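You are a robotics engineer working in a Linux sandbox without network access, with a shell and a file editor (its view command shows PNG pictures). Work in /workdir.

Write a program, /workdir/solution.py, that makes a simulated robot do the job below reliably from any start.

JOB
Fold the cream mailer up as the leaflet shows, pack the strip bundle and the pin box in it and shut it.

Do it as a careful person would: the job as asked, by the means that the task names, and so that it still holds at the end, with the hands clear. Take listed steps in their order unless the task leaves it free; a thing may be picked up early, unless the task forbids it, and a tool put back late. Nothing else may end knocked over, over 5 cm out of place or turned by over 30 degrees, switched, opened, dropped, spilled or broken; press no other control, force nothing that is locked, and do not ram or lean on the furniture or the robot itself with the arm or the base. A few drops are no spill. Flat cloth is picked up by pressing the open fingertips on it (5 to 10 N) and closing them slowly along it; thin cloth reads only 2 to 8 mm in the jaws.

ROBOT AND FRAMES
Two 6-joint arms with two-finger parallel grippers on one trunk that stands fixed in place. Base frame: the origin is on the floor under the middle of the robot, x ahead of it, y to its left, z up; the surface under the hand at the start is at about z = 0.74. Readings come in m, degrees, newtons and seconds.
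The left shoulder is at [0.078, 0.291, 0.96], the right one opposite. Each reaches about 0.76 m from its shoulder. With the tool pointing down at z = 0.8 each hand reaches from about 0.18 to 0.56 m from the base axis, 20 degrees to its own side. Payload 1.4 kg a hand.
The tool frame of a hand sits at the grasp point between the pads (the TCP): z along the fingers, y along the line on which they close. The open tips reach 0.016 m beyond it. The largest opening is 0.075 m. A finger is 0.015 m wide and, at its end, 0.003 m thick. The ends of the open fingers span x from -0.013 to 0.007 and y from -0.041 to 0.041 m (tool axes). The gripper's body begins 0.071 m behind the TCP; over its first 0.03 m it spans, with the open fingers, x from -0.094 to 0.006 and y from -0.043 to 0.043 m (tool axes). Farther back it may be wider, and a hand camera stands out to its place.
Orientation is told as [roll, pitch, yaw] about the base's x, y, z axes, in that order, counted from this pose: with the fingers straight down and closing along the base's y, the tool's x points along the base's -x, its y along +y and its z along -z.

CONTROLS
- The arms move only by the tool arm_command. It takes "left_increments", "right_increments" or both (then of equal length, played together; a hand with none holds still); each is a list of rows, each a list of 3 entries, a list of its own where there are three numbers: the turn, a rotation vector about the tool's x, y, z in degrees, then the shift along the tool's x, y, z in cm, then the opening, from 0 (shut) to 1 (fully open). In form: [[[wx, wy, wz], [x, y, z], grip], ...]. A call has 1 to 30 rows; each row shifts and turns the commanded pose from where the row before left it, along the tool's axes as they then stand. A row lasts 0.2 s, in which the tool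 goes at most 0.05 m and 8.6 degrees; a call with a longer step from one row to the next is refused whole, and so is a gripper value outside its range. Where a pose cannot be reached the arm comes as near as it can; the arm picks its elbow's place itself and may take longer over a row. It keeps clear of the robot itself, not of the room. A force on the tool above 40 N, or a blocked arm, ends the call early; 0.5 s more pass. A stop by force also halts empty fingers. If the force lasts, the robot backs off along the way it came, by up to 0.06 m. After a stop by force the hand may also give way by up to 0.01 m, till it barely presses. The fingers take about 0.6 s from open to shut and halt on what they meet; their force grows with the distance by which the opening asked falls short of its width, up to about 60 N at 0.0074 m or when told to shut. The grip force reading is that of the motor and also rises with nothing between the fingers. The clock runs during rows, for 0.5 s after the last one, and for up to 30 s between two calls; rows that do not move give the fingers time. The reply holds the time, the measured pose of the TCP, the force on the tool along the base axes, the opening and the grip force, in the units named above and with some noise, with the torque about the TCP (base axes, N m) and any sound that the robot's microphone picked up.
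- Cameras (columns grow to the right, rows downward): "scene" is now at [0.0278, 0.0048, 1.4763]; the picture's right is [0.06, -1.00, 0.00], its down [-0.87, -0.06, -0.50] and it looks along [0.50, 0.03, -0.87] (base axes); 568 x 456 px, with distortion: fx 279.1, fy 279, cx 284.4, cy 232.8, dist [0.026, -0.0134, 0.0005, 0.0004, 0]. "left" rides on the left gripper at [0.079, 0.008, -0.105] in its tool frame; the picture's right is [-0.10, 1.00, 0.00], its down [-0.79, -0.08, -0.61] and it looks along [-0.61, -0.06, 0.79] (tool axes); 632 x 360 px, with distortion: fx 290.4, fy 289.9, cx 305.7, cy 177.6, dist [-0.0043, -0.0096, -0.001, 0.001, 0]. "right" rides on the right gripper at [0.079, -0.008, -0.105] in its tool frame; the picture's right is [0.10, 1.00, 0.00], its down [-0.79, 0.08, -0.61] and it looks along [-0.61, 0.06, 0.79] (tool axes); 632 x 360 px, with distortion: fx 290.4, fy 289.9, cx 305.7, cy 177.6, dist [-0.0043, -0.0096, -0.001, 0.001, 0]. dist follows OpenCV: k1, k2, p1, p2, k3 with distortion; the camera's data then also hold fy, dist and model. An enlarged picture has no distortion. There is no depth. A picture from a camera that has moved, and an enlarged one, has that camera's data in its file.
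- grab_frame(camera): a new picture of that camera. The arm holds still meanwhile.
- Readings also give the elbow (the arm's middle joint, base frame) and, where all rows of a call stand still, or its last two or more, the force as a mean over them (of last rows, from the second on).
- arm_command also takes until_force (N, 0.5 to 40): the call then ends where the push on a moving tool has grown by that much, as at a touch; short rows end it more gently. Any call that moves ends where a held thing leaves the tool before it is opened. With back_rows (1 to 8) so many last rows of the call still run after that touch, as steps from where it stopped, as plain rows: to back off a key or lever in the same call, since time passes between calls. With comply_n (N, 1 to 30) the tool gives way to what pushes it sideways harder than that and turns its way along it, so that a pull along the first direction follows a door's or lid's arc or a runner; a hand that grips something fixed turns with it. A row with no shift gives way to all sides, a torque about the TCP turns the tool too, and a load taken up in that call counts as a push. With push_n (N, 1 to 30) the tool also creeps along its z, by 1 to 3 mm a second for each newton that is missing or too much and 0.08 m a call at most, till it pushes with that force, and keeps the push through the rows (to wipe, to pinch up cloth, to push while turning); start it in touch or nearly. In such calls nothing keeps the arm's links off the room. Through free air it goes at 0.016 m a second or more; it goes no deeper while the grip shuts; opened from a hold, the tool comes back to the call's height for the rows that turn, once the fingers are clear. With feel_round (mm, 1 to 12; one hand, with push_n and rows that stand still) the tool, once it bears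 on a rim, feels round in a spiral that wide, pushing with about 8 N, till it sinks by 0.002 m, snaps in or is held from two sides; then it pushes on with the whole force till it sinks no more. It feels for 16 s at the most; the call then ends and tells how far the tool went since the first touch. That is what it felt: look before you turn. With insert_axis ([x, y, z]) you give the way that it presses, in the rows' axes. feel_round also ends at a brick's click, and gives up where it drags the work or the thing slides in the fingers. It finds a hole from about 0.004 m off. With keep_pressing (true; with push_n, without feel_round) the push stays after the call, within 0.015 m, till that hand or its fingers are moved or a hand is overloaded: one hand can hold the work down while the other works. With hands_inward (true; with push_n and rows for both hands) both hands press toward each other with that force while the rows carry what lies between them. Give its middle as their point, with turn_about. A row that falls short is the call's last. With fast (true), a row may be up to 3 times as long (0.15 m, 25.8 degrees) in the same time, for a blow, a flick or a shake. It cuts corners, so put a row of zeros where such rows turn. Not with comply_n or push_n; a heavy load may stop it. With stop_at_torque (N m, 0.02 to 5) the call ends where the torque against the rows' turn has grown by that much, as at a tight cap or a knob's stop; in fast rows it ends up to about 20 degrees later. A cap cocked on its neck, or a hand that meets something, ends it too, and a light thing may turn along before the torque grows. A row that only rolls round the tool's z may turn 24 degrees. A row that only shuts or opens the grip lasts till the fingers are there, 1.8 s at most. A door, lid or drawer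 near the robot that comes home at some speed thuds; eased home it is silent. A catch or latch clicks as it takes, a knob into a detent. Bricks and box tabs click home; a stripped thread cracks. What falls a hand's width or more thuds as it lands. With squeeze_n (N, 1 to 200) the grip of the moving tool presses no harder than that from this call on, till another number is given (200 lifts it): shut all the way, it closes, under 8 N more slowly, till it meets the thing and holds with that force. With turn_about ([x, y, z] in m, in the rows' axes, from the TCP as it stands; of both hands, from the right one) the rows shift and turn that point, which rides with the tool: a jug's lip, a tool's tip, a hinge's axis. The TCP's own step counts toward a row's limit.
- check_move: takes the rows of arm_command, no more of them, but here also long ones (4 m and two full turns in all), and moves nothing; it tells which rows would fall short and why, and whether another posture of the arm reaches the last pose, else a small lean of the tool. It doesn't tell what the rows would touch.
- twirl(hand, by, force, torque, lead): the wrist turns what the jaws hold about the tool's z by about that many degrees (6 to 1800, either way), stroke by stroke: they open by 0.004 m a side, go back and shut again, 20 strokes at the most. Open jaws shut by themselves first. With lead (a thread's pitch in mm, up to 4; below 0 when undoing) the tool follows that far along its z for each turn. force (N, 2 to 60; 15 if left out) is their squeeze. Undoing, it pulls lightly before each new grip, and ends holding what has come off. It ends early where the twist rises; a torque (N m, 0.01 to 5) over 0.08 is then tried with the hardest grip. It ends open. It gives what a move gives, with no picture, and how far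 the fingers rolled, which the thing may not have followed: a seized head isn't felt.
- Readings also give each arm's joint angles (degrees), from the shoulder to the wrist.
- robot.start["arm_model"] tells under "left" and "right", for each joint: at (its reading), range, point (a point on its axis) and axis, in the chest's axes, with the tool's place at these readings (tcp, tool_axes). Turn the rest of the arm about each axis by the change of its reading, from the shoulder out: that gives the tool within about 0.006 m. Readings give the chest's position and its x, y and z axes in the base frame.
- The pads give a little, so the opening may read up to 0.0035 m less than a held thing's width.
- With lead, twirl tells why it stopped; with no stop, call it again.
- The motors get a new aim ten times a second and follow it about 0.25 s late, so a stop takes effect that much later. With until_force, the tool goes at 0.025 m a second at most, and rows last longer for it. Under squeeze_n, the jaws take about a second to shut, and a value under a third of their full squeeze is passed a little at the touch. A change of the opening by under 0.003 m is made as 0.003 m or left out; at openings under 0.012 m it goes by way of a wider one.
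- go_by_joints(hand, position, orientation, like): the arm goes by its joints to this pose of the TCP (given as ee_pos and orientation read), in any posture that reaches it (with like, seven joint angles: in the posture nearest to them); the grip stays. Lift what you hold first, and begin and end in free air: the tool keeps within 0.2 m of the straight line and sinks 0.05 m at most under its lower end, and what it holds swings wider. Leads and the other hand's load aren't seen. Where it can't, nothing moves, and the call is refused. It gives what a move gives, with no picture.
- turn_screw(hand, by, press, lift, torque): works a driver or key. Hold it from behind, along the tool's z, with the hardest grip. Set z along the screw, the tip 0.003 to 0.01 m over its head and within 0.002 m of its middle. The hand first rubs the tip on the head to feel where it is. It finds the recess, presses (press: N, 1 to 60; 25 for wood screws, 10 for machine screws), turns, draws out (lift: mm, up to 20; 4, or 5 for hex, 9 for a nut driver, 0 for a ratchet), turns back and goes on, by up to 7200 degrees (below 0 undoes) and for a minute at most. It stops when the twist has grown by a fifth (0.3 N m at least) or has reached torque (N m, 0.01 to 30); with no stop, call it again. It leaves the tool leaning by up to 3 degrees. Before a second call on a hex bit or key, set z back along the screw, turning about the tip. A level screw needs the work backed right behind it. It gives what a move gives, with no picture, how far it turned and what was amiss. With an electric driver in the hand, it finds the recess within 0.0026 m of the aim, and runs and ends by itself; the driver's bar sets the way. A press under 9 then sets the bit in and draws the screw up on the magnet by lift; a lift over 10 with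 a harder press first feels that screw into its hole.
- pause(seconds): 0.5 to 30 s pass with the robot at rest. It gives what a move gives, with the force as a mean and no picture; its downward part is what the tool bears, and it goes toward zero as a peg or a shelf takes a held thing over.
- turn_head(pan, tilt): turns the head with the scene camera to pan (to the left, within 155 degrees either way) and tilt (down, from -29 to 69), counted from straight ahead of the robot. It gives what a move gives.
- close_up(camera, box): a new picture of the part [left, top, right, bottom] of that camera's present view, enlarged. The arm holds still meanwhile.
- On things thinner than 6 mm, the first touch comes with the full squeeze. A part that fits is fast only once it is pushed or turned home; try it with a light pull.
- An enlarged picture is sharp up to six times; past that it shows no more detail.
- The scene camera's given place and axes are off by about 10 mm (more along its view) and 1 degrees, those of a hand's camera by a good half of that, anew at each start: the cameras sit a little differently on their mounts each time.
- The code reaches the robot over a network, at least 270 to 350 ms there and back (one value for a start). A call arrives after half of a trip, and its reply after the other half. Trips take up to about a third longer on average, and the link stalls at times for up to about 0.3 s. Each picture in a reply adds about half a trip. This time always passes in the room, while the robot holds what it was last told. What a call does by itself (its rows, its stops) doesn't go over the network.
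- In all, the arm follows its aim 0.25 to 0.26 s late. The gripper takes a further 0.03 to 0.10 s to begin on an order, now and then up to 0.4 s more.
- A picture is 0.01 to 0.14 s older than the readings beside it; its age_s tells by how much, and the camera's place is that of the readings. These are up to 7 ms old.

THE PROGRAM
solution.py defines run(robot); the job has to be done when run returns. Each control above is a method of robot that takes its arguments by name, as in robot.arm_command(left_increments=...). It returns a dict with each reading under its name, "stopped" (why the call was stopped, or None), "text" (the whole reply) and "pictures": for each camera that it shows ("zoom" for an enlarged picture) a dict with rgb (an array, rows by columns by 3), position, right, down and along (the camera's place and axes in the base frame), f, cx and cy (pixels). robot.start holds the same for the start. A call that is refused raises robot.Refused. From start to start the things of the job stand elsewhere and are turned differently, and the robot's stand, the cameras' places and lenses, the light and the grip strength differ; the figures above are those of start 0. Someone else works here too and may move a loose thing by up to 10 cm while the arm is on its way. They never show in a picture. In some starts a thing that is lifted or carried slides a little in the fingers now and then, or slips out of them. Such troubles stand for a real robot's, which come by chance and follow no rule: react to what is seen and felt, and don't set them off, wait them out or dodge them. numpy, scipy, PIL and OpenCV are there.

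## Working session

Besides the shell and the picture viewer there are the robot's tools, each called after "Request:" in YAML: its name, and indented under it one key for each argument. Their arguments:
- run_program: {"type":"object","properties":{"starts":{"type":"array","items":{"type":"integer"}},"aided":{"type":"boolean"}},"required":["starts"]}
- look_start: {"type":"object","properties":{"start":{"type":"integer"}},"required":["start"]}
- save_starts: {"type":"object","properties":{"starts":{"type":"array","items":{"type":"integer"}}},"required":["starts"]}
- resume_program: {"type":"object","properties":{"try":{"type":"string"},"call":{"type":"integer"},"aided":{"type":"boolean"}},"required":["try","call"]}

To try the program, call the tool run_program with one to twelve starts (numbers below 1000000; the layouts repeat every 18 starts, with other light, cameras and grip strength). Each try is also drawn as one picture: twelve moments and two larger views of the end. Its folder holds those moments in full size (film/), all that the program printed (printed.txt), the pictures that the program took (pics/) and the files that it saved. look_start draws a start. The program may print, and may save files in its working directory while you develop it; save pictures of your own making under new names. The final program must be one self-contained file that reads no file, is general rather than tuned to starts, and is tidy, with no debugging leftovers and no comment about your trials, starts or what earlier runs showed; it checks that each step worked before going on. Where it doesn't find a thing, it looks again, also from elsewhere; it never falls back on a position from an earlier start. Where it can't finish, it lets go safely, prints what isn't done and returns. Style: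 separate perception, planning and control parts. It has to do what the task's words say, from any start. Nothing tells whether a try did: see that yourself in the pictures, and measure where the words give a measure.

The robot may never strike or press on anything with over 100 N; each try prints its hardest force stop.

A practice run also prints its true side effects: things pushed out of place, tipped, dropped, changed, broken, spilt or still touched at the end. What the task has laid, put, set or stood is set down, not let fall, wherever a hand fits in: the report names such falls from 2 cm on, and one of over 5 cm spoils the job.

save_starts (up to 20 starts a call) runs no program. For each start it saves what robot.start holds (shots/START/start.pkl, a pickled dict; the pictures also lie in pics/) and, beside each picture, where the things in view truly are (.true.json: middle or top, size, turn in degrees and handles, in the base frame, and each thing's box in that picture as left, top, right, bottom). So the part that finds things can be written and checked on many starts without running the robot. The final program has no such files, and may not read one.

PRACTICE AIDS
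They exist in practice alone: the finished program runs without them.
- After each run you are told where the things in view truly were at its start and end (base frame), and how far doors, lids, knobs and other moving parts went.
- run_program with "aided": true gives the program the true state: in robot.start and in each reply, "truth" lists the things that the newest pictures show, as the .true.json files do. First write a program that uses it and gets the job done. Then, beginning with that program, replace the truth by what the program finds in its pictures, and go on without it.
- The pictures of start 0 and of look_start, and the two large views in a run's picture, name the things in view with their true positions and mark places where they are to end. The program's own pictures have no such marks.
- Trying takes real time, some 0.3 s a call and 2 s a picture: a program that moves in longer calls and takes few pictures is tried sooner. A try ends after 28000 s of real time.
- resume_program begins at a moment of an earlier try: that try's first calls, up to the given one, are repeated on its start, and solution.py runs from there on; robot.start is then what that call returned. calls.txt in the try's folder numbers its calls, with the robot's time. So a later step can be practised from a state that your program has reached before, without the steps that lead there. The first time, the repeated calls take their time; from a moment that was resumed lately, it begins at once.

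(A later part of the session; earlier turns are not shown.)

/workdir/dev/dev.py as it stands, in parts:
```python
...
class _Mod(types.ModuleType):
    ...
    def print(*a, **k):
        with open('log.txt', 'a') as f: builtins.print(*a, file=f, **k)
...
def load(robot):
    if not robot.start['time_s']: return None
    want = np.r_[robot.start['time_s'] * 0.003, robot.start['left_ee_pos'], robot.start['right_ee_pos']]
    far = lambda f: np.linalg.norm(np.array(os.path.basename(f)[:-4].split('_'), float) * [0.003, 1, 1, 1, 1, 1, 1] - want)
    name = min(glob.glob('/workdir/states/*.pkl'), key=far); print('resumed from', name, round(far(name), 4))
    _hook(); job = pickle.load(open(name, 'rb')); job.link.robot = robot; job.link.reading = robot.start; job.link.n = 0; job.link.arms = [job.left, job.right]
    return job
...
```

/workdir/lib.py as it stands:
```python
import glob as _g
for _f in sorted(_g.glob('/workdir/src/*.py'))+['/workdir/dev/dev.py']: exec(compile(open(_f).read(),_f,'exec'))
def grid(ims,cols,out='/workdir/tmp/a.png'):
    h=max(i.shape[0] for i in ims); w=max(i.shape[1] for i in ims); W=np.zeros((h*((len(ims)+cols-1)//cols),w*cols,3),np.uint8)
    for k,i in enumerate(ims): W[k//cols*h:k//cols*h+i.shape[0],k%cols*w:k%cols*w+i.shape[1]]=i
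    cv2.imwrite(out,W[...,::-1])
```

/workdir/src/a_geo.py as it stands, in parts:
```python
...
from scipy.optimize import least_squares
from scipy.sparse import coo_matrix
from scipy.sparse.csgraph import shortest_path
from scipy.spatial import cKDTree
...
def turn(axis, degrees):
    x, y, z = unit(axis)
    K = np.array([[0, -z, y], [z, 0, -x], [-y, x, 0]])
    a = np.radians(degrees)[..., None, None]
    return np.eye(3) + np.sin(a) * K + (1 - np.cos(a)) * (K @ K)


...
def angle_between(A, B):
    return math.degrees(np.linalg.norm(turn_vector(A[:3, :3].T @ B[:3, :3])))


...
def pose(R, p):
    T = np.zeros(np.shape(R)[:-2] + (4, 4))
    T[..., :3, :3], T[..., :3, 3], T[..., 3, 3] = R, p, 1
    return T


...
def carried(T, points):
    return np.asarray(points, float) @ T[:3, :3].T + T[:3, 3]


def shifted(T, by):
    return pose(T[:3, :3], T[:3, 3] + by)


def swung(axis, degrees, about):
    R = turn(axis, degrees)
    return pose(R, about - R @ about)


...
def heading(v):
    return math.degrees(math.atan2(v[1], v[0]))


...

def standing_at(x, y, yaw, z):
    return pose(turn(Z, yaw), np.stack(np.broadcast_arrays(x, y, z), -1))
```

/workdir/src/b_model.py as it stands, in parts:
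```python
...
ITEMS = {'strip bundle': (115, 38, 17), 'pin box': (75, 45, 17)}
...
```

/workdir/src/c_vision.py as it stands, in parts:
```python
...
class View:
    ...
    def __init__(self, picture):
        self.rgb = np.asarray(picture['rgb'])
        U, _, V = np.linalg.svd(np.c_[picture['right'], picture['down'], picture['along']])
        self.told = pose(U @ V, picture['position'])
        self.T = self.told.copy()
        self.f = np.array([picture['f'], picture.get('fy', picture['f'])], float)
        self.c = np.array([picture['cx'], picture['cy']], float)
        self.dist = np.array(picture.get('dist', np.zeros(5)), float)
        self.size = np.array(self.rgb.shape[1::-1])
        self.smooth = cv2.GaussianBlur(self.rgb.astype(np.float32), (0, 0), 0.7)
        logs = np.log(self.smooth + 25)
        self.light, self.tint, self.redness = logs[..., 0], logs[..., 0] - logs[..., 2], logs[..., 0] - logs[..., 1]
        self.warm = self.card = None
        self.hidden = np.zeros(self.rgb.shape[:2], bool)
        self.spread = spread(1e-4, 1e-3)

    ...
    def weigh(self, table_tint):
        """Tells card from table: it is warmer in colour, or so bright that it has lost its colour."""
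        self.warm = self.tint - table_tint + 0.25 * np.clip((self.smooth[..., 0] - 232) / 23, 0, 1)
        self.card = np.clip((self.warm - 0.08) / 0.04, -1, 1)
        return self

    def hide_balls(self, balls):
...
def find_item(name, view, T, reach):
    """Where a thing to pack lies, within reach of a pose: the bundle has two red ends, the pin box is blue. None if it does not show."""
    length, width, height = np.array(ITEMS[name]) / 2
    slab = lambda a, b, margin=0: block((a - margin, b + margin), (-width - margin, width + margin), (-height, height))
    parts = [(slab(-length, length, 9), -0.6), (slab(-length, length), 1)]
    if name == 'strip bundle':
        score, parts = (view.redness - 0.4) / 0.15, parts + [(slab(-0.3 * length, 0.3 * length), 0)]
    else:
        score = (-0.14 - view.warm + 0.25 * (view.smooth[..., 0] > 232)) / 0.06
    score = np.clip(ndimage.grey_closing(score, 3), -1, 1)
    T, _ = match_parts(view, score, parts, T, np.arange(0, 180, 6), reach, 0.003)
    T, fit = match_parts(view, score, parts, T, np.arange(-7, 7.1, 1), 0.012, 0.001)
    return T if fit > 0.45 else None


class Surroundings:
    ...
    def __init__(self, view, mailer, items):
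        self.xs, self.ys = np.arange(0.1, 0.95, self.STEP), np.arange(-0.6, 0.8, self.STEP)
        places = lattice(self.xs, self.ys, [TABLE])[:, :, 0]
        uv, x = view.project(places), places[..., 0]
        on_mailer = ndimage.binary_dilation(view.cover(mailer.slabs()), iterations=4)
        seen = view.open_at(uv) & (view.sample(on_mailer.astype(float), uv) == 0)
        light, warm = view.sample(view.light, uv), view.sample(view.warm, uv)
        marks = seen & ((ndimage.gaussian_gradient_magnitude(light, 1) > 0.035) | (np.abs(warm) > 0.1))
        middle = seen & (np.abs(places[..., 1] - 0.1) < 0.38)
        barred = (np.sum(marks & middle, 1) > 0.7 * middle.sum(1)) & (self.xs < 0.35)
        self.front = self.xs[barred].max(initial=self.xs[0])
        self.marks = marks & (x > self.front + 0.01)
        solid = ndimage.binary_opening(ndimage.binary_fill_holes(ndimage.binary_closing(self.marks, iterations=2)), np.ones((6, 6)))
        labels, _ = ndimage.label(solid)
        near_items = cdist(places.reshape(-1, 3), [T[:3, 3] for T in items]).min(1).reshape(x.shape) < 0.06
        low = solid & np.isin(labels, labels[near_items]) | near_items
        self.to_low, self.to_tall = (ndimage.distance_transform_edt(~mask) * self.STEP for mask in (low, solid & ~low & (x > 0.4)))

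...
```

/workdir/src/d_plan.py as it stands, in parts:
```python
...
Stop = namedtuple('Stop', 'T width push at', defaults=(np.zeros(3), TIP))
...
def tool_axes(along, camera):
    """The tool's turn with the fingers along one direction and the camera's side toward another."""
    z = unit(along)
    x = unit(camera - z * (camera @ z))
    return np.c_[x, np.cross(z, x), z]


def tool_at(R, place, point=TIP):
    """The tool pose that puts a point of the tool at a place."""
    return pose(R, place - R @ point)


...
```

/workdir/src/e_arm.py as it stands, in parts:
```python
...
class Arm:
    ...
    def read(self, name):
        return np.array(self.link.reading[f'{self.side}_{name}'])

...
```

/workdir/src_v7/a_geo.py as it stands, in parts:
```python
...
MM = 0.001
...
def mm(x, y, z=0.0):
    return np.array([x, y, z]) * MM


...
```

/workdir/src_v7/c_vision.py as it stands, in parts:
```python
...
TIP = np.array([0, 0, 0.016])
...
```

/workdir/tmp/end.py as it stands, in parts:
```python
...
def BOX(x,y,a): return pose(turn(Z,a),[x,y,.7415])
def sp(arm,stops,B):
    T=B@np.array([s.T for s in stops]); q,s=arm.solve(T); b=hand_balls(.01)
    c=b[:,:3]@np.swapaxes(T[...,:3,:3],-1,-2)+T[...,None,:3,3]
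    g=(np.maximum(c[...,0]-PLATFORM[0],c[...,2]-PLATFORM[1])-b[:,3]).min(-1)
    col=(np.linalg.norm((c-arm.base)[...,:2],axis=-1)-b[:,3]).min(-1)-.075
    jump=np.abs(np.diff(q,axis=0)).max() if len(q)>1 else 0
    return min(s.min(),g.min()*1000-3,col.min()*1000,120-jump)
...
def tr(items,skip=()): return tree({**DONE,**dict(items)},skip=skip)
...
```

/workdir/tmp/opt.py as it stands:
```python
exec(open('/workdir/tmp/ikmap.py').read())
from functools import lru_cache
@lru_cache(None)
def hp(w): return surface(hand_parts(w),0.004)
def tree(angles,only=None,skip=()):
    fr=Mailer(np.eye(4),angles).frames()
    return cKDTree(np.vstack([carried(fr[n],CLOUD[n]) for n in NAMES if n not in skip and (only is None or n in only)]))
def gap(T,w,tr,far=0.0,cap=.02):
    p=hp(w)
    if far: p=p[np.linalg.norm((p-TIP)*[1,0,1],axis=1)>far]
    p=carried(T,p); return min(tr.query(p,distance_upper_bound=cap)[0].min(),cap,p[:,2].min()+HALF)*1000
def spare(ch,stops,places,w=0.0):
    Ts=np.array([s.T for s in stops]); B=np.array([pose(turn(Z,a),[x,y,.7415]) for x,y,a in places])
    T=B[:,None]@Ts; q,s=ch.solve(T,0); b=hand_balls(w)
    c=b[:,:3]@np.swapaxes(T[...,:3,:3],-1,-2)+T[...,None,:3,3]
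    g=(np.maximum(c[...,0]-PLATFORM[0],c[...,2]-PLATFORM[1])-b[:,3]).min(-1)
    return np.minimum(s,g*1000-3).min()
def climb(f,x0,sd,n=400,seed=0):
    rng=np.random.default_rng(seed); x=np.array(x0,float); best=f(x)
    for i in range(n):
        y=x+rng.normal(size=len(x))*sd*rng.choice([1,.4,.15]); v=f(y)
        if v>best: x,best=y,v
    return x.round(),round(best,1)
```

View /workdir/tmp/a.png

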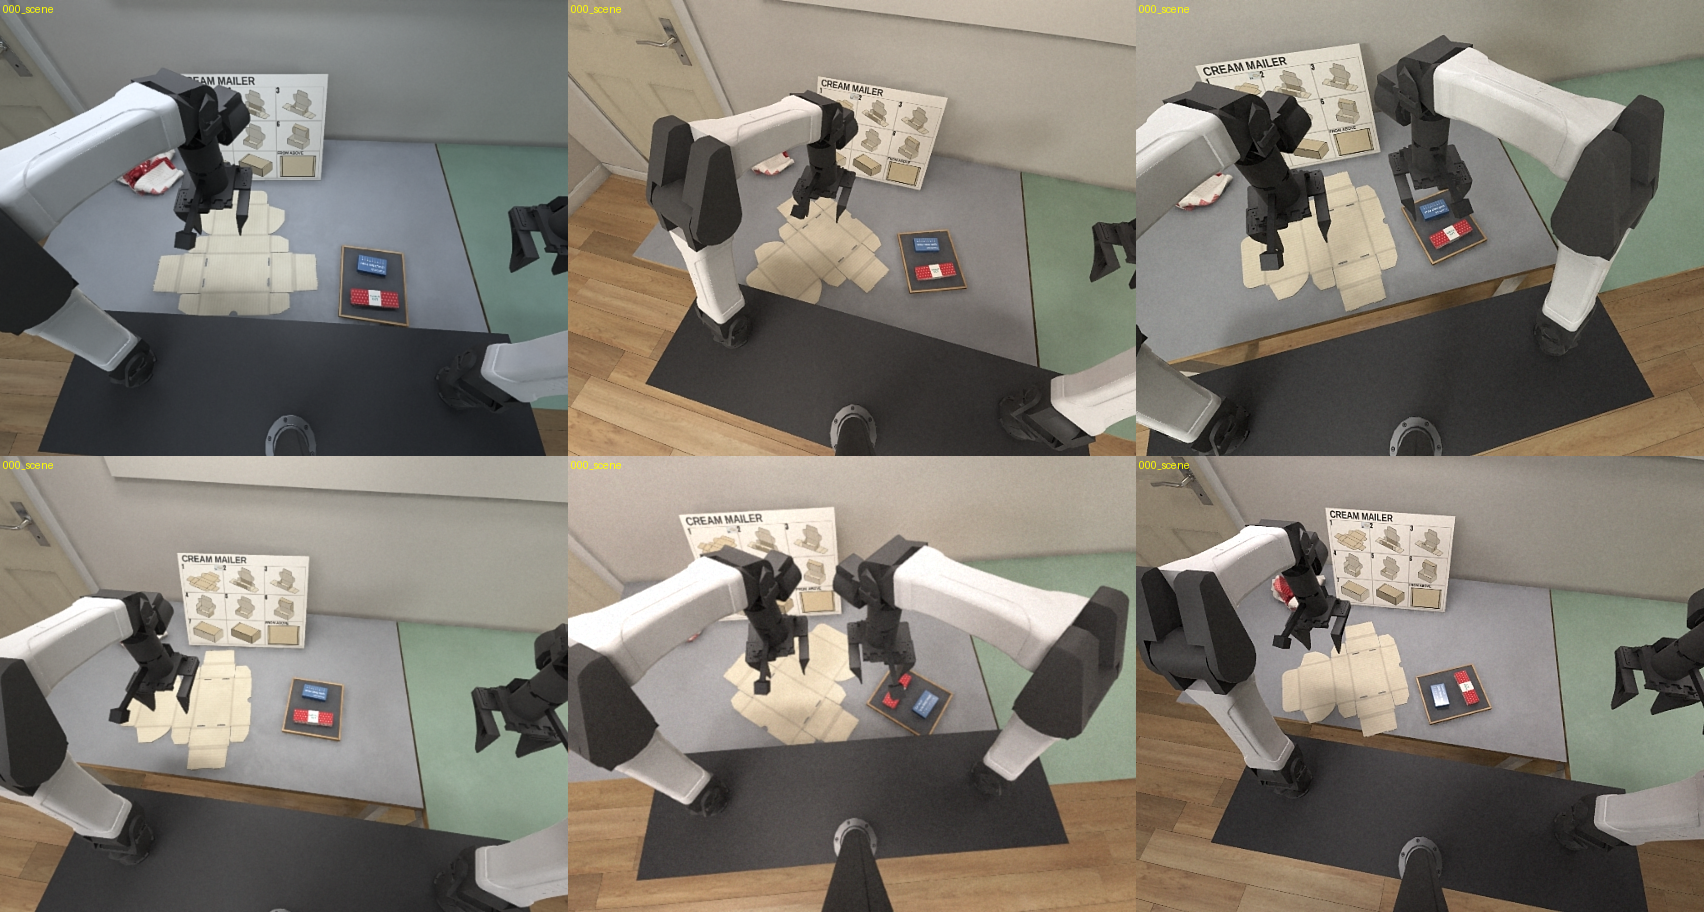

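```bash
cd /workdir && for e in e16 e17 e18 e19 e21 e23 e25; do echo "--- $e"; cat dev/$e.py; done; cat tmp/q.py; cat tmp/top2.py; python3 - <<'E'
import json
for k in range(18):
    t={x['name']:x for x in json.load(open(f'/workdir/shots/{k}/pics/000_scene.true.json'))['things']}
    print(k,[(n[:6],[round(c,3) for c in t[n]['centre'][:2]],round(t[n].get('yaw',0))) for n in t if not n.startswith('cream mailer ')])
E
```

```text
--- e16
def up(self, arm, tag=''):
    show(arm,'seen'+tag); a=self.other(arm); d=untwist(a.pose(), a.pose_at(a.wanted), carried(a.pose(), TIP)); print('         holder',(d[3:]*1000).round(1),np.degrees(d[:3]).round(1),a.read('wrist_force')); snap(self, self.box.at(90,0,40), 60)
def run(robot):
    job=load(robot); L,R,link=job.left,job.right,job.link; VERBOSE[0]=False
    job.hold(0.5); side=1; arm=R; holder=L
    course=lambda rows: mirrored([side_stop(*row) for row in rows], side)
    B=lambda stops: placed(job.box.T,stops)
    tip=lambda a,f=80: Stop(swung(-Y,a,mm(-93,0,0))@front_fork(f).T,0.0)
    try:
        job.approach(arm, course(SHOVEL)[0]); up(job,arm)
        job.play(holder,[front_fork(90)]*2+[front_fork(85),front_fork(80)]+[tip(a) for a in (2,4,6,8)]); up(job,arm)
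        job.play(arm, through(course(SHOVEL), 0.01)); up(job,arm)
        job.together({arm:B(course(SIDE_UP[:2])), holder:B([tip(6), tip(0)])}); up(job,arm)
        job.press(holder,8); up(job,arm)
        job.play(arm, through(course(SIDE_UP[1:4]), 0.008, 4)); up(job,arm)
        job.play(arm, through(course(SIDE_UP[3:]), 0.008, 4)); up(job,arm)
        job.play(holder,[front_fork(a,push=-10*Z) for a in np.linspace(80,90,5)]); up(job,arm)
        save(job,'up')
        rows = SIDE_UP[-1:] + SIDE_OVER
        for k in range(0, len(rows) - 1, 2):
            job.play(arm, through(course(rows[k:k + 3]), 0.008, 4)); up(job,arm)
        job.play(arm, mirrored([side_pinch(w) for w in (0.015, 0.008, 0, 0, 0)], side)); up(job,arm)
        save(job,'rolled')
    except Trouble as e:
        print('TROUBLE', e); up(job,arm)
--- e17
def run(robot):
    job=load(robot); L,R,link=job.left,job.right,job.link
    L.adrift=R.adrift=False; VERBOSE[0]=False
    job.raise_wall('front',44); job.take_front(L); job.carry(L,spot(job,.40,.2,-12))
    save(job,'fork'); VERBOSE[0]=True
    last=90
    for a,f in ((130,6),(140,8),(148,10),(152,14),(152,18)):
        job.play(L,[front_fork(x,push=-f*Z) for x in np.linspace(last,a,8)]); last=a
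        job.hold(2); show(L,'held'); print(L.read('torque'))
    job.hold(5); snap(job)
    job.play(L,[front_fork(x,push=-3*Z) for x in np.linspace(last,88,14)]+[front_fork(88,w) for w in (.01,.03,.03,.03)])
    job.hold(3); show(L,'rest')
--- e18
def run(robot):
    job=load(robot); L,R,link=job.left,job.right,job.link; VERBOSE[0]=False
    try:
        job.fold_front(L); show(L,'front')
        job.raise_wall('back',22); VERBOSE[0]=True; job.take_lid(); snap(job)
        save(job,'lid')
        job.carry(L,spot(job,.38,.25,-82)); job.press(L,5); show(L,'carried'); snap(job)
        job.calibrate(R,job.box.at(130,0,0)); print(R.offset,untwist(R.stand,np.eye(4),R.base)/spread(1,1))
        save(job,'right')
        job.fold_ear(1,'ear_b'); job.fold_ear(1,'ear_f'); snap(job)
        save(job,'ears')
    except Trouble as e:
        print('TROUBLE', e); traceback.print_exc(file=open('log.txt','a')); snap(job)
--- e19
def run(robot):
    job=load(robot); L,R,link=job.left,job.right,job.link
    L.adrift=R.adrift=False; VERBOSE[0]=False
    try:
        job.raise_wall('front',44); job.take_front(L); job.carry(L,spot(job,.465,.19,-11)); job.leave_front(L,55)
        job.raise_wall('back',22); save(job,'raised'); job.take_lid(); save(job,'lid'); VERBOSE[0]=True
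        def bent(a):
            s=lid_fork(a,push=-Z*np.interp(a,(80,120,135,155),(2.5,4,4.5,7)))
            crease=Mailer(np.eye(4),{'back':a}).at(-68,np.interp(a,(125,150),(205,140)),0,'back')
            return s._replace(at=carried(inverse(s.T),crease))
        last=job.box.angles['back']
        for a in (100,130,140,146,152,156):
            job.play(L,[bent(x) for x in np.linspace(last,a,max(4,int((a-last)/3.5)))]); last=a; job.hold(1); show(L,'held')
        job.hold(6); show(L,'held'); snap(job)
        job.play(L, [lid_fork(back, push=-2*Z) for back in np.linspace(150, 90, 16)] + [lid_fork(90, w) for w in (0.01, 0.03, 0.055, 0.055)])
        job.play(L, through([lid_fork(90, 0.055), lid_fork(90, 0.055, out=0.06)], 0.012)); job.box.angles['back']=88
        job.hold(2); show(L,'rest'); save(job,'back')
    except Trouble as e:
        print('TROUBLE', e); traceback.print_exc(file=open('log.txt','a')); snap(job)
--- e21
def run(robot):
    job=load(robot); L,R,link=job.left,job.right,job.link
    try:
        job.hold(.5); fix(job)
        on=lambda a,gap=0: bearing_on(Mailer(np.eye(4),{'back':a}),'wing+',from_side(85,3,25),115,165,gap)
        job.approach(R,backed(on(70,.012),.03))
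        job.play(R,through([backed(on(70,.012),.03),on(70,.012)]))
        for top,t in ((93,1),(100,5)):
            job.play(R,[on(a) for a in np.linspace(70,top,10)]); job.hold(t); show(R,'held'); snap(job)
            job.play(R,[on(a) for a in np.linspace(top,66,10)]); job.hold(3); show(R,'rest')
        job.hold(15); show(R,'rest')
    except Trouble as e:
        print('TROUBLE', e); traceback.print_exc(file=open('log.txt','a')); snap(job)
--- e23
def run(robot):
    job=load(robot); L,R,link=job.left,job.right,job.link; VERBOSE[0]=True
    try:
        job.play(R,[side_pinch(0,-f*Z) for f in (3,6,9,12,12)])
        job.play(R,[side_pinch(0,-12*Z)]*5,squeeze_n=20)
        job.play(R,[side_pinch(0,-12*Z)]*5,squeeze_n=10)
        job.play(R,[side_pinch(0,-12*Z)]*5,squeeze_n=5)
        job.play(R,[side_pinch(0,-3*Z)]*3,squeeze_n=200)
        job.play(R,[side_pinch(w,-0*Z) for w in (.012,.02,.03,.03)])
        job.play(R,line(side_pinch(.03),backed(side_pinch(.03),.08))); snap(job,job.box.at(90,0,40), 50)
    except Trouble as e:
        print('TROUBLE', e)
--- e25
def run(robot):
    job=load(robot); L,R,link=job.left,job.right,job.link; VERBOSE[0]=True
    try:
        job.play(R,[side_pinch(0,-f*Z) for f in (3,6,9,12,12)])
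        job.play(R,[side_pinch(0,-12*Z)]*8,squeeze_n=4)
        job.play(R,[side_pinch(0,-3*Z)]*3,squeeze_n=200)
        job.box.angles.update({sided(name, 1): angle for name, angle in ROLLED.items()})
        job.leave_front(L,90)
        job.carry(R,spot(job,.415,.20,-95)); job.press(R,10); show(R)
        save(job,'carried')
        job.fold_ear(-1,'ear_b'); snap(job)
        job.fold_ear(-1,'ear_f'); snap(job)
        save(job,'ears')
        job.stand_back(-1); snap(job)
        job.roll_side(-1); snap(job)
        save(job,'rolled')
    except Trouble as e:
        print('TROUBLE', e); traceback.print_exc(file=open('log.txt','a')); snap(job)
from lib import *
exec(open('tmp/end.py').read())
s=pickle.load(open('shots/17/start.pkl','rb')); v=View(s['pictures']['scene']); v.weigh(v.table_tint())
u=np.rint(v.project(np.array([.376-.003,.006-.011,.7645]))).astype(int); print(v.rgb[u[1]-6:u[1]+7:4,u[0]-4:u[0]+5:4].reshape(-1,3).tolist(), v.warm[u[1]-6:u[1]+7:4,u[0]-4:u[0]+5:4].ravel())
def grip(x,y,tilt,pitch,w):
    R0=turn(Y,tilt)@tool_axes(-Z,X); T=tool_at(R0,mm(5,0,1),TIP+X*.006)
    half=w/2*np.sign(pitch)
    return Stop(shifted(swung(X,pitch,np.array([0,-half,0]))@T,mm(x,y,1.5)),w+.008)
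t=tr((('back',88),),('floor',))
for name,y,w,ps in (('bundle',30,.038,(18,22,26)),('pin',-21,.045,(-5,-9,-12))):
  for tilt in (24,30,36):
    print(name,tilt,[[round(gap(grip(x,y,tilt,p,w).T,w+.008,t,0.02),1) for p in ps] for x in (-10,0,10)],[round(sp(R,[grip(0,y,tilt,ps[1],w),moved(grip(0,y,tilt,ps[1],w),.075*Z)],BOX(*b))) for b in ((.42,.2,-100),(.40,.17,-95),(.42,.23,-100))])
def lf(back,x0,y0,slant,w=0.0,out=0):
    return Stop(swung(X,back,BACK_CREASE)@tool_at(turn(Z,slant)@tool_axes(-Y,-X),mm(x0,y0)+level(145)*out),w)
def polar(r,d,rel): 
    p=L.base+r*level(d); return BOX(p[0],p[1],d+rel)
def best(stops,r): return max((round(sp(L,stops,polar(r,-10,rel))),rel) for rel in range(-40,41,5))
from scipy.spatial import cKDTree
for g in ((-68,205,22),(-45,207,30),(-35,208,32),(-35,210,28),(-20,212,28)):
    st=[lf(b,*g) for b in (25,48,90,135,156)]+[lf(30,*g,.055,.055),lf(90,*g,.055,.06)]
    body=carried(lf(0,*g).T,surface(hand_parts(0)[8:],.003)); 
    print(g,[best(st,r) for r in (.31,.33,.35,.37,.40,.43)], round(1000*tree({}).query(body)[0].min(),1))
for w,xs in (('front',(-35,0,35)),('back',(-109,109))):
  for x in xs:
    WALL_PINCHES[w]=(WALL_PINCHES[w][0],x,WALL_PINCHES[w][2]); st=[wall_pinch(w,t,.065,0,.065) for t in (-3,30,58)]
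    print(w,x,[round(sp(L,st,polar(r,-10,10))) for r in (.31,.33,.35,.37,.40,.43)])
exec(open('/workdir/lib.py').read())
ims=[]
for k in range(18):
    s=pickle.load(open(f'/workdir/shots/{k}/start.pkl','rb')); v=View(s['pictures']['scene'])
    res=0.004
    xs=np.arange(.95,.05,-res); ys=np.arange(.80,-.50,-res)
    G=np.stack(np.meshgrid(xs,ys,indexing='ij'),-1); G=np.dstack([G,np.full(G.shape[:2],.74)])
    uv=v.project(G).astype(np.float32)
    im=cv2.remap(v.rgb,uv[...,0],uv[...,1],cv2.INTER_LINEAR)
    for x in (.2,.4,.6,.8):
        for y in (-.4,-.2,0,.2,.4,.6): cv2.circle(im,(int((.8-y)/res),int((.95-x)/res)),1 if (x,y)!=(.4,0) else 3,(255,0,255),-1)
    cv2.putText(im,str(k),(3,14),0,.5,(255,255,0),2); ims.append(im)
grid(ims,5)
0 [('cream ', [0.307, 0.161], -86), ('strip ', [0.25, -0.2], 88), ('pin bo', [0.34, -0.203], 81)]
1 [('cream ', [0.453, 0.214], -110), ('strip ', [0.465, -0.153], -76), ('pin bo', [0.377, -0.175], -83)]
2 [('cream ', [0.408, 0.201], 61), ('strip ', [0.37, -0.144], 113), ('pin bo', [0.453, -0.108], 106)]
3 [('cream ', [0.464, 0.073], 5), ('strip ', [0.38, -0.204], 105), ('pin bo', [0.467, -0.181], 98), ('black ', [0.424, -0.195], 102)]
4 [('cream ', [0.327, 0.281], -105), ('strip ', [0.379, -0.071], -15), ('pin bo', [0.356, -0.158], -22)]
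5 [('cream ', [0.453, 0.243], -5), ('strip ', [0.362, -0.114], 153), ('pin bo', [0.403, -0.034], 146)]
6 [('cream ', [0.508, 0.181], 74), ('strip ', [0.49, -0.152], -31), ('pin bo', [0.444, -0.229], -38)]
7 [('cream ', [0.429, 0.177], -87), ('strip ', [0.494, -0.152], -78), ('pin bo', [0.405, -0.17], -85), ('black ', [0.449, -0.159], -81)]
8 [('cream ', [0.345, 0.287], -81), ('strip ', [0.272, -0.118], 133), ('pin bo', [0.337, -0.055], 126), ('black ', [0.306, -0.088], 130)]
9 [('cream ', [0.446, 0.044], -14), ('strip ', [0.518, -0.251], -41), ('pin bo', [0.459, -0.319], -48), ('black ', [0.487, -0.283], -44)]
10 [('cream ', [0.317, 0.181], -25), ('strip ', [0.265, -0.171], 105), ('pin bo', [0.352, -0.147], 98), ('black ', [0.309, -0.161], 102)]
11 [('cream ', [0.47, 0.144], -21), ('strip ', [0.501, -0.158], -35), ('pin bo', [0.449, -0.232], -42), ('black ', [0.473, -0.194], -38)]
12 [('cream ', [0.396, 0.21], 9), ('strip ', [0.318, -0.092], 101), ('pin bo', [0.406, -0.074], 94)]
13 [('cream ', [0.359, 0.182], -30), ('strip ', [0.409, -0.133], -95), ('pin bo', [0.319, -0.125], -102)]
14 [('cream ', [0.474, 0.283], 10), ('strip ', [0.447, -0.03], 90), ('pin bo', [0.537, -0.03], 83)]
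15 [('cream ', [0.33, 0.17], -126), ('strip ', [0.324, -0.154], -35), ('pin bo', [0.273, -0.229], -42), ('black ', [0.296, -0.19], -38)]
16 [('cream ', [0.365, 0.235], -33), ('strip ', [0.405, -0.117], -153), ('pin bo', [0.364, -0.037], -160)]
17 [('cream ', [0.432, 0.253], 24), ('strip ', [0.418, -0.074], -153), ('pin bo', [0.376, 0.006], -160)]
```

```bash
cd /workdir && mkdir -p src_v8 && cp src/*.py src_v8/ && python3 - <<'E'
import re
def sub(f,a,b,n=1):
    s=open(f).read(); assert s.count(a)>=1,(f,a); open(f,'w').write(s.replace(a,b) if n==0 else s.replace(a,b,n))
g='src/a_geo.py'
sub(g,"from scipy.sparse import coo_matrix\n","")
sub(g,'''    return np.asarray(points, float) @ T[:3, :3].T + T[:3, 3]
''','''    """Points taken along by a pose, or by each of an array of poses."""
    return np.asarray(points, float) @ np.swapaxes(T[..., :3, :3], -1, -2) + (T[:3, 3] if T.ndim == 2 else T[..., None, :3, 3])
''')
sub(g,'''def standing_at(x, y, yaw, z):
    return pose(turn(Z, yaw), np.stack(np.broadcast_arrays(x, y, z), -1))
''','''def standing_at(x, y, yaw, z):
    return pose(turn(Z, yaw), np.stack(np.broadcast_arrays(x, y, z), -1))


def spot_of(T):
    """x, y and yaw of a pose."""
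    return np.r_[T[:2, 3], heading(T[:3, 0])]


def apart(A, B):
    """How far two poses are from each other, with a turn counted at 0.15 m from the middle."""
    return np.linalg.norm(A[:3, 3] - B[:3, 3]) + 0.15 * math.radians(angle_between(A, B))


def least(cost, start, scale, rounds=8, count=150):
    """Where a cost, given for many trials at once, is least: a random search that narrows down."""
    rng, best = np.random.default_rng(0), np.array(start, float)
    for k in range(rounds):
        trials = np.vstack([best, best + rng.normal(size=(count, len(best))) * scale * 0.7 ** k])
        best = trials[np.argmin(cost(trials))]
    return best
''')
c='src/c_vision.py'
sub(c,'''        self.warm = self.card = None
''','''        self.warm = self.card = self.blue = None
''')
sub(c,'''        self.card = np.clip((self.warm - 0.08) / 0.04, -1, 1)
''','''        self.card = np.clip((self.warm - 0.08) / 0.04, -1, 1)
        self.blue = (self.smooth[..., 2] + 25) * (1 - np.exp(self.tint - table_tint))
''')
sub(c,"score = (-0.14 - view.warm + 0.25 * (view.smooth[..., 0] > 232)) / 0.06","score = (view.blue - 17) / 7")
sub(c,'''        solid = ndimage.binary_opening(ndimage.binary_fill_holes(ndimage.binary_closing(self.marks, iterations=2)), np.ones((6, 6)))
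''','''        closed = ndimage.binary_fill_holes(ndimage.binary_closing(self.marks, iterations=4))
        solid = closed & ndimage.binary_dilation(ndimage.binary_opening(closed, np.ones((9, 9))), iterations=5)
''')
E
python3 tmp/scene.py
```

```text
0 [(181, 181)] (-10, -9, 0) [(-5, -8, 0), (-5, -7, 1)] front 0.184 0.4s
1 [(162, 182)] (27, 3, -1) [(26, -2, 0), (23, 0, -1)] front 0.260 0.4s
2 [(152, 191)] (-15, -16, -1) [(-14, -12, 0), (-17, -13, -1)] front 0.180 0.4s
3 [(189, 189)] (-6, 15, 1) [None, None] front 0.232 0.4s
4 [(169, 181)] (-7, 6, 0) [(-6, 3, 1), (-7, 5, 1)] front 0.188 0.4s
5 [(161, 181)] (13, 4, 0) [(13, -4, 1), (13, -2, -1)] front 0.204 0.4s
6 [(152, 177)] (-28, 4, 0) [(-21, 7, 0), (-21, 7, 0)] front 0.216 0.4s
7 [(252, 252)] (17, 5, 1) [(24, -1, 2), (22, -2, 3)] front 0.252 0.4s
8 [(196, 216)] (-9, 8, 0) [(-5, 3, 1), None] front 0.188 0.4s
9 [(237, 257)] (9, -7, -1) [(15, -9, 0), (13, -8, -2)] front 0.252 0.4s
10 [(148, 219)] (-4, 13, 0) [(-2, 9, 1), (-2, 14, -3)] front 0.188 0.4s
11 [(228, 260)] (-3, 19, 0) [None, (-1, 12, 2)] front 0.288 0.4s
12 [(155, 177)] (1, 11, 0) [(6, 9, 1), (6, 8, 0)] front 0.200 0.4s
13 [(159, 189)] (8, 11, -1) [(8, 6, -1), (7, 6, 1)] front 0.204 0.4s
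14 [(152, 154)] (9, 13, 1) [(21, 9, 0), (20, 11, 3)] front 0.252 0.4s
15 [(115, 155)] (-5, -5, 0) [None, (-2, -4, 3)] front 0.192 0.4s
16 [(161, 188)] (-2, 0, 0) [(8, -1, 0), (6, 0, 1)] front 0.196 0.4s
17 [(187, 212)] (-10, -10, 1) [(-1, -12, 1), (-3, -10, 2)] front 0.236 0.4s
```

View /workdir/tmp/a.png

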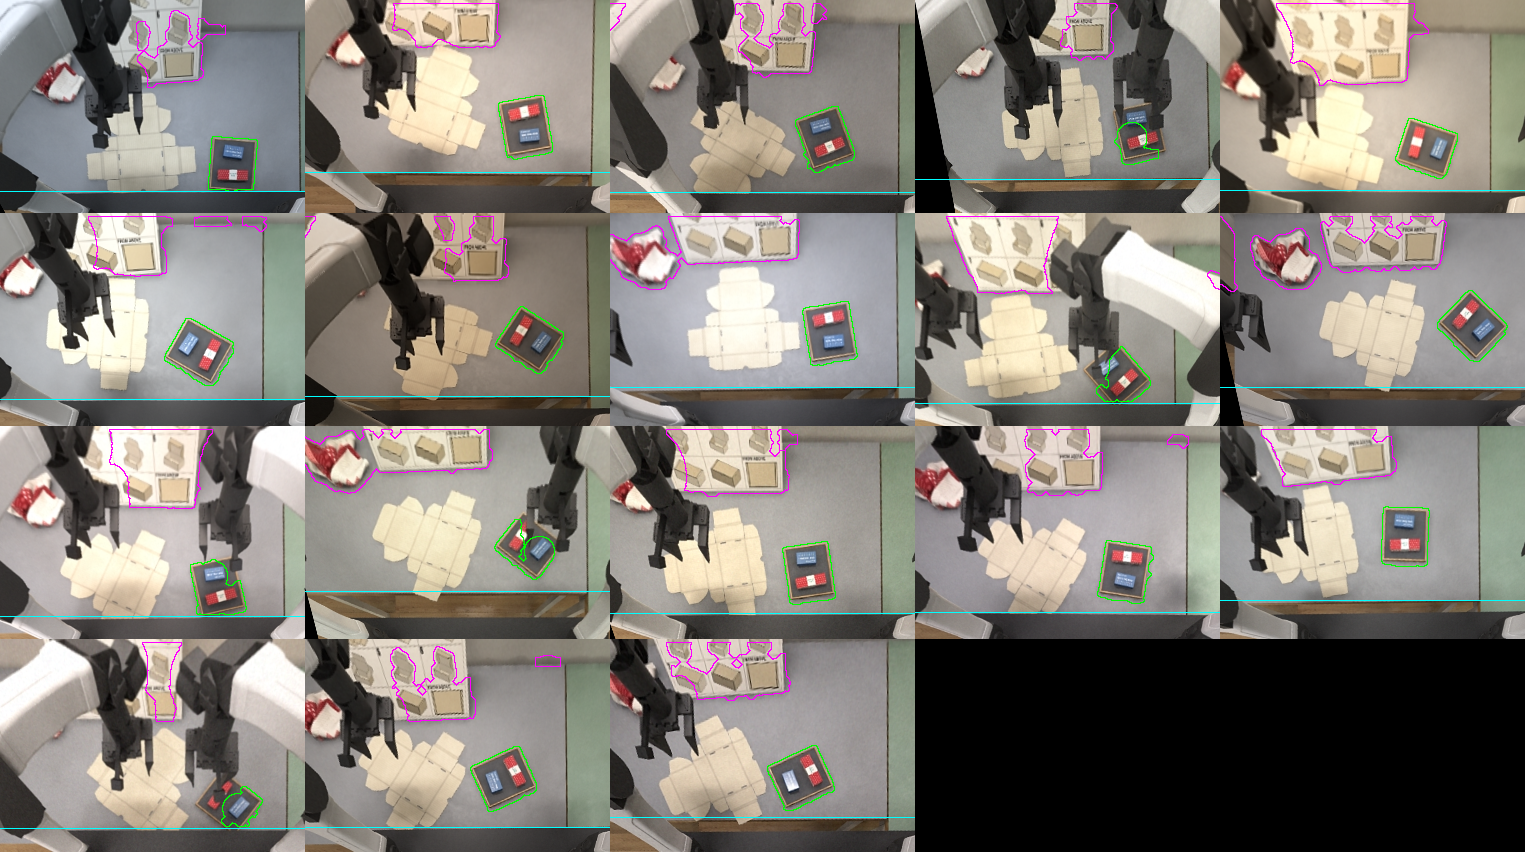

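```bash
cd /workdir && cat > tmp/pk.py <<'E'
from lib import *
exec(open('tmp/end.py').read())
def grip(tilt): return tool_at(turn(Y,tilt)@tool_axes(-Z,X),mm(4,0,0),TIP+X*.006)
def laid(name,y,pitch):
    l,w,h=np.array(ITEMS[name])/2
    return swung(X,pitch,mm(0,y-w*np.sign(pitch),1.5))@pose(np.eye(3),mm(0,y,1.5+h))
t=tr((('back',88),),('floor',))
for name,ys,ps in (('strip bundle',(28,31),(14,18,22,26)),('pin box',(-18,-21,-24),(0,-5,-9,-12))):
  w=ITEMS[name][1]*MM+.007
  for tilt in (0,15,30,36):
    f=lambda y,p:min(gap(shifted(laid(name,y,p)@grip(tilt),Z*h),w,t,0.02) for h in (0,.03,.075))
    print(name,tilt,[[round(f(y,p),1) for p in ps] for y in ys],[round(sp(R,[Stop(shifted(laid(name,ys[1],ps[2])@grip(tilt),Z*h),w) for h in (0,.075)],BOX(*b))) for b in ((.42,.2,-100),(.39,.2,-105),(.40,.17,-95),(.38,.12,-90))])
E
python3 tmp/pk.py
```

```text
strip bundle 0 [[np.float64(4.3), np.float64(4.2), np.float64(1.4), np.float64(0.4)], [np.float64(1.4), np.float64(4.2), np.float64(1.4), np.float64(0.4)]] [-110, -104, -68, -8]
strip bundle 15 [[np.float64(3.7), np.float64(10.2), np.float64(9.6), np.float64(4.1)], [np.float64(1.3), np.float64(7.3), np.float64(10.6), np.float64(6.7)]] [-47, -38, -7, 49]
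strip bundle 30 [[np.float64(1.8), np.float64(7.8), np.float64(9.0), np.float64(3.6)], [np.float64(0.5), np.float64(4.8), np.float64(9.8), np.float64(6.2)]] [14, 27, 51, 70]
strip bundle 36 [[np.float64(1.1), np.float64(6.4), np.float64(9.0), np.float64(3.5)], [np.float64(0.3), np.float64(3.4), np.float64(9.4), np.float64(6.3)]] [37, 52, 63, 72]
pin box 0 [[np.float64(0.6), np.float64(1.7), np.float64(6.5), np.float64(2.3)], [np.float64(0.7), np.float64(0.9), np.float64(3.6), np.float64(5.2)], [np.float64(0.4), np.float64(0.6), np.float64(0.7), np.float64(4.2)]] [-146, -129, -110, -58]
pin box 15 [[np.float64(0.4), np.float64(1.8), np.float64(5.3), np.float64(0.4)], [np.float64(0.3), np.float64(0.1), np.float64(3.3), np.float64(1.5)], [np.float64(0.2), np.float64(0.1), np.float64(0.7), np.float64(3.9)]] [-87, -67, -55, -8]
pin box 30 [[np.float64(0.5), np.float64(1.0), np.float64(3.8), np.float64(0.2)], [np.float64(0.9), np.float64(1.0), np.float64(1.8), np.float64(0.3)], [np.float64(0.4), np.float64(0.5), np.float64(0.9), np.float64(2.1)]] [-26, -2, 4, 41]
pin box 36 [[np.float64(0.5), np.float64(0.2), np.float64(3.1), np.float64(0.4)], [np.float64(0.2), np.float64(0.2), np.float64(1.1), np.float64(0.3)], [np.float64(0.2), np.float64(0.5), np.float64(0.7), np.float64(1.7)]] [-1, 24, 28, 52]
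```

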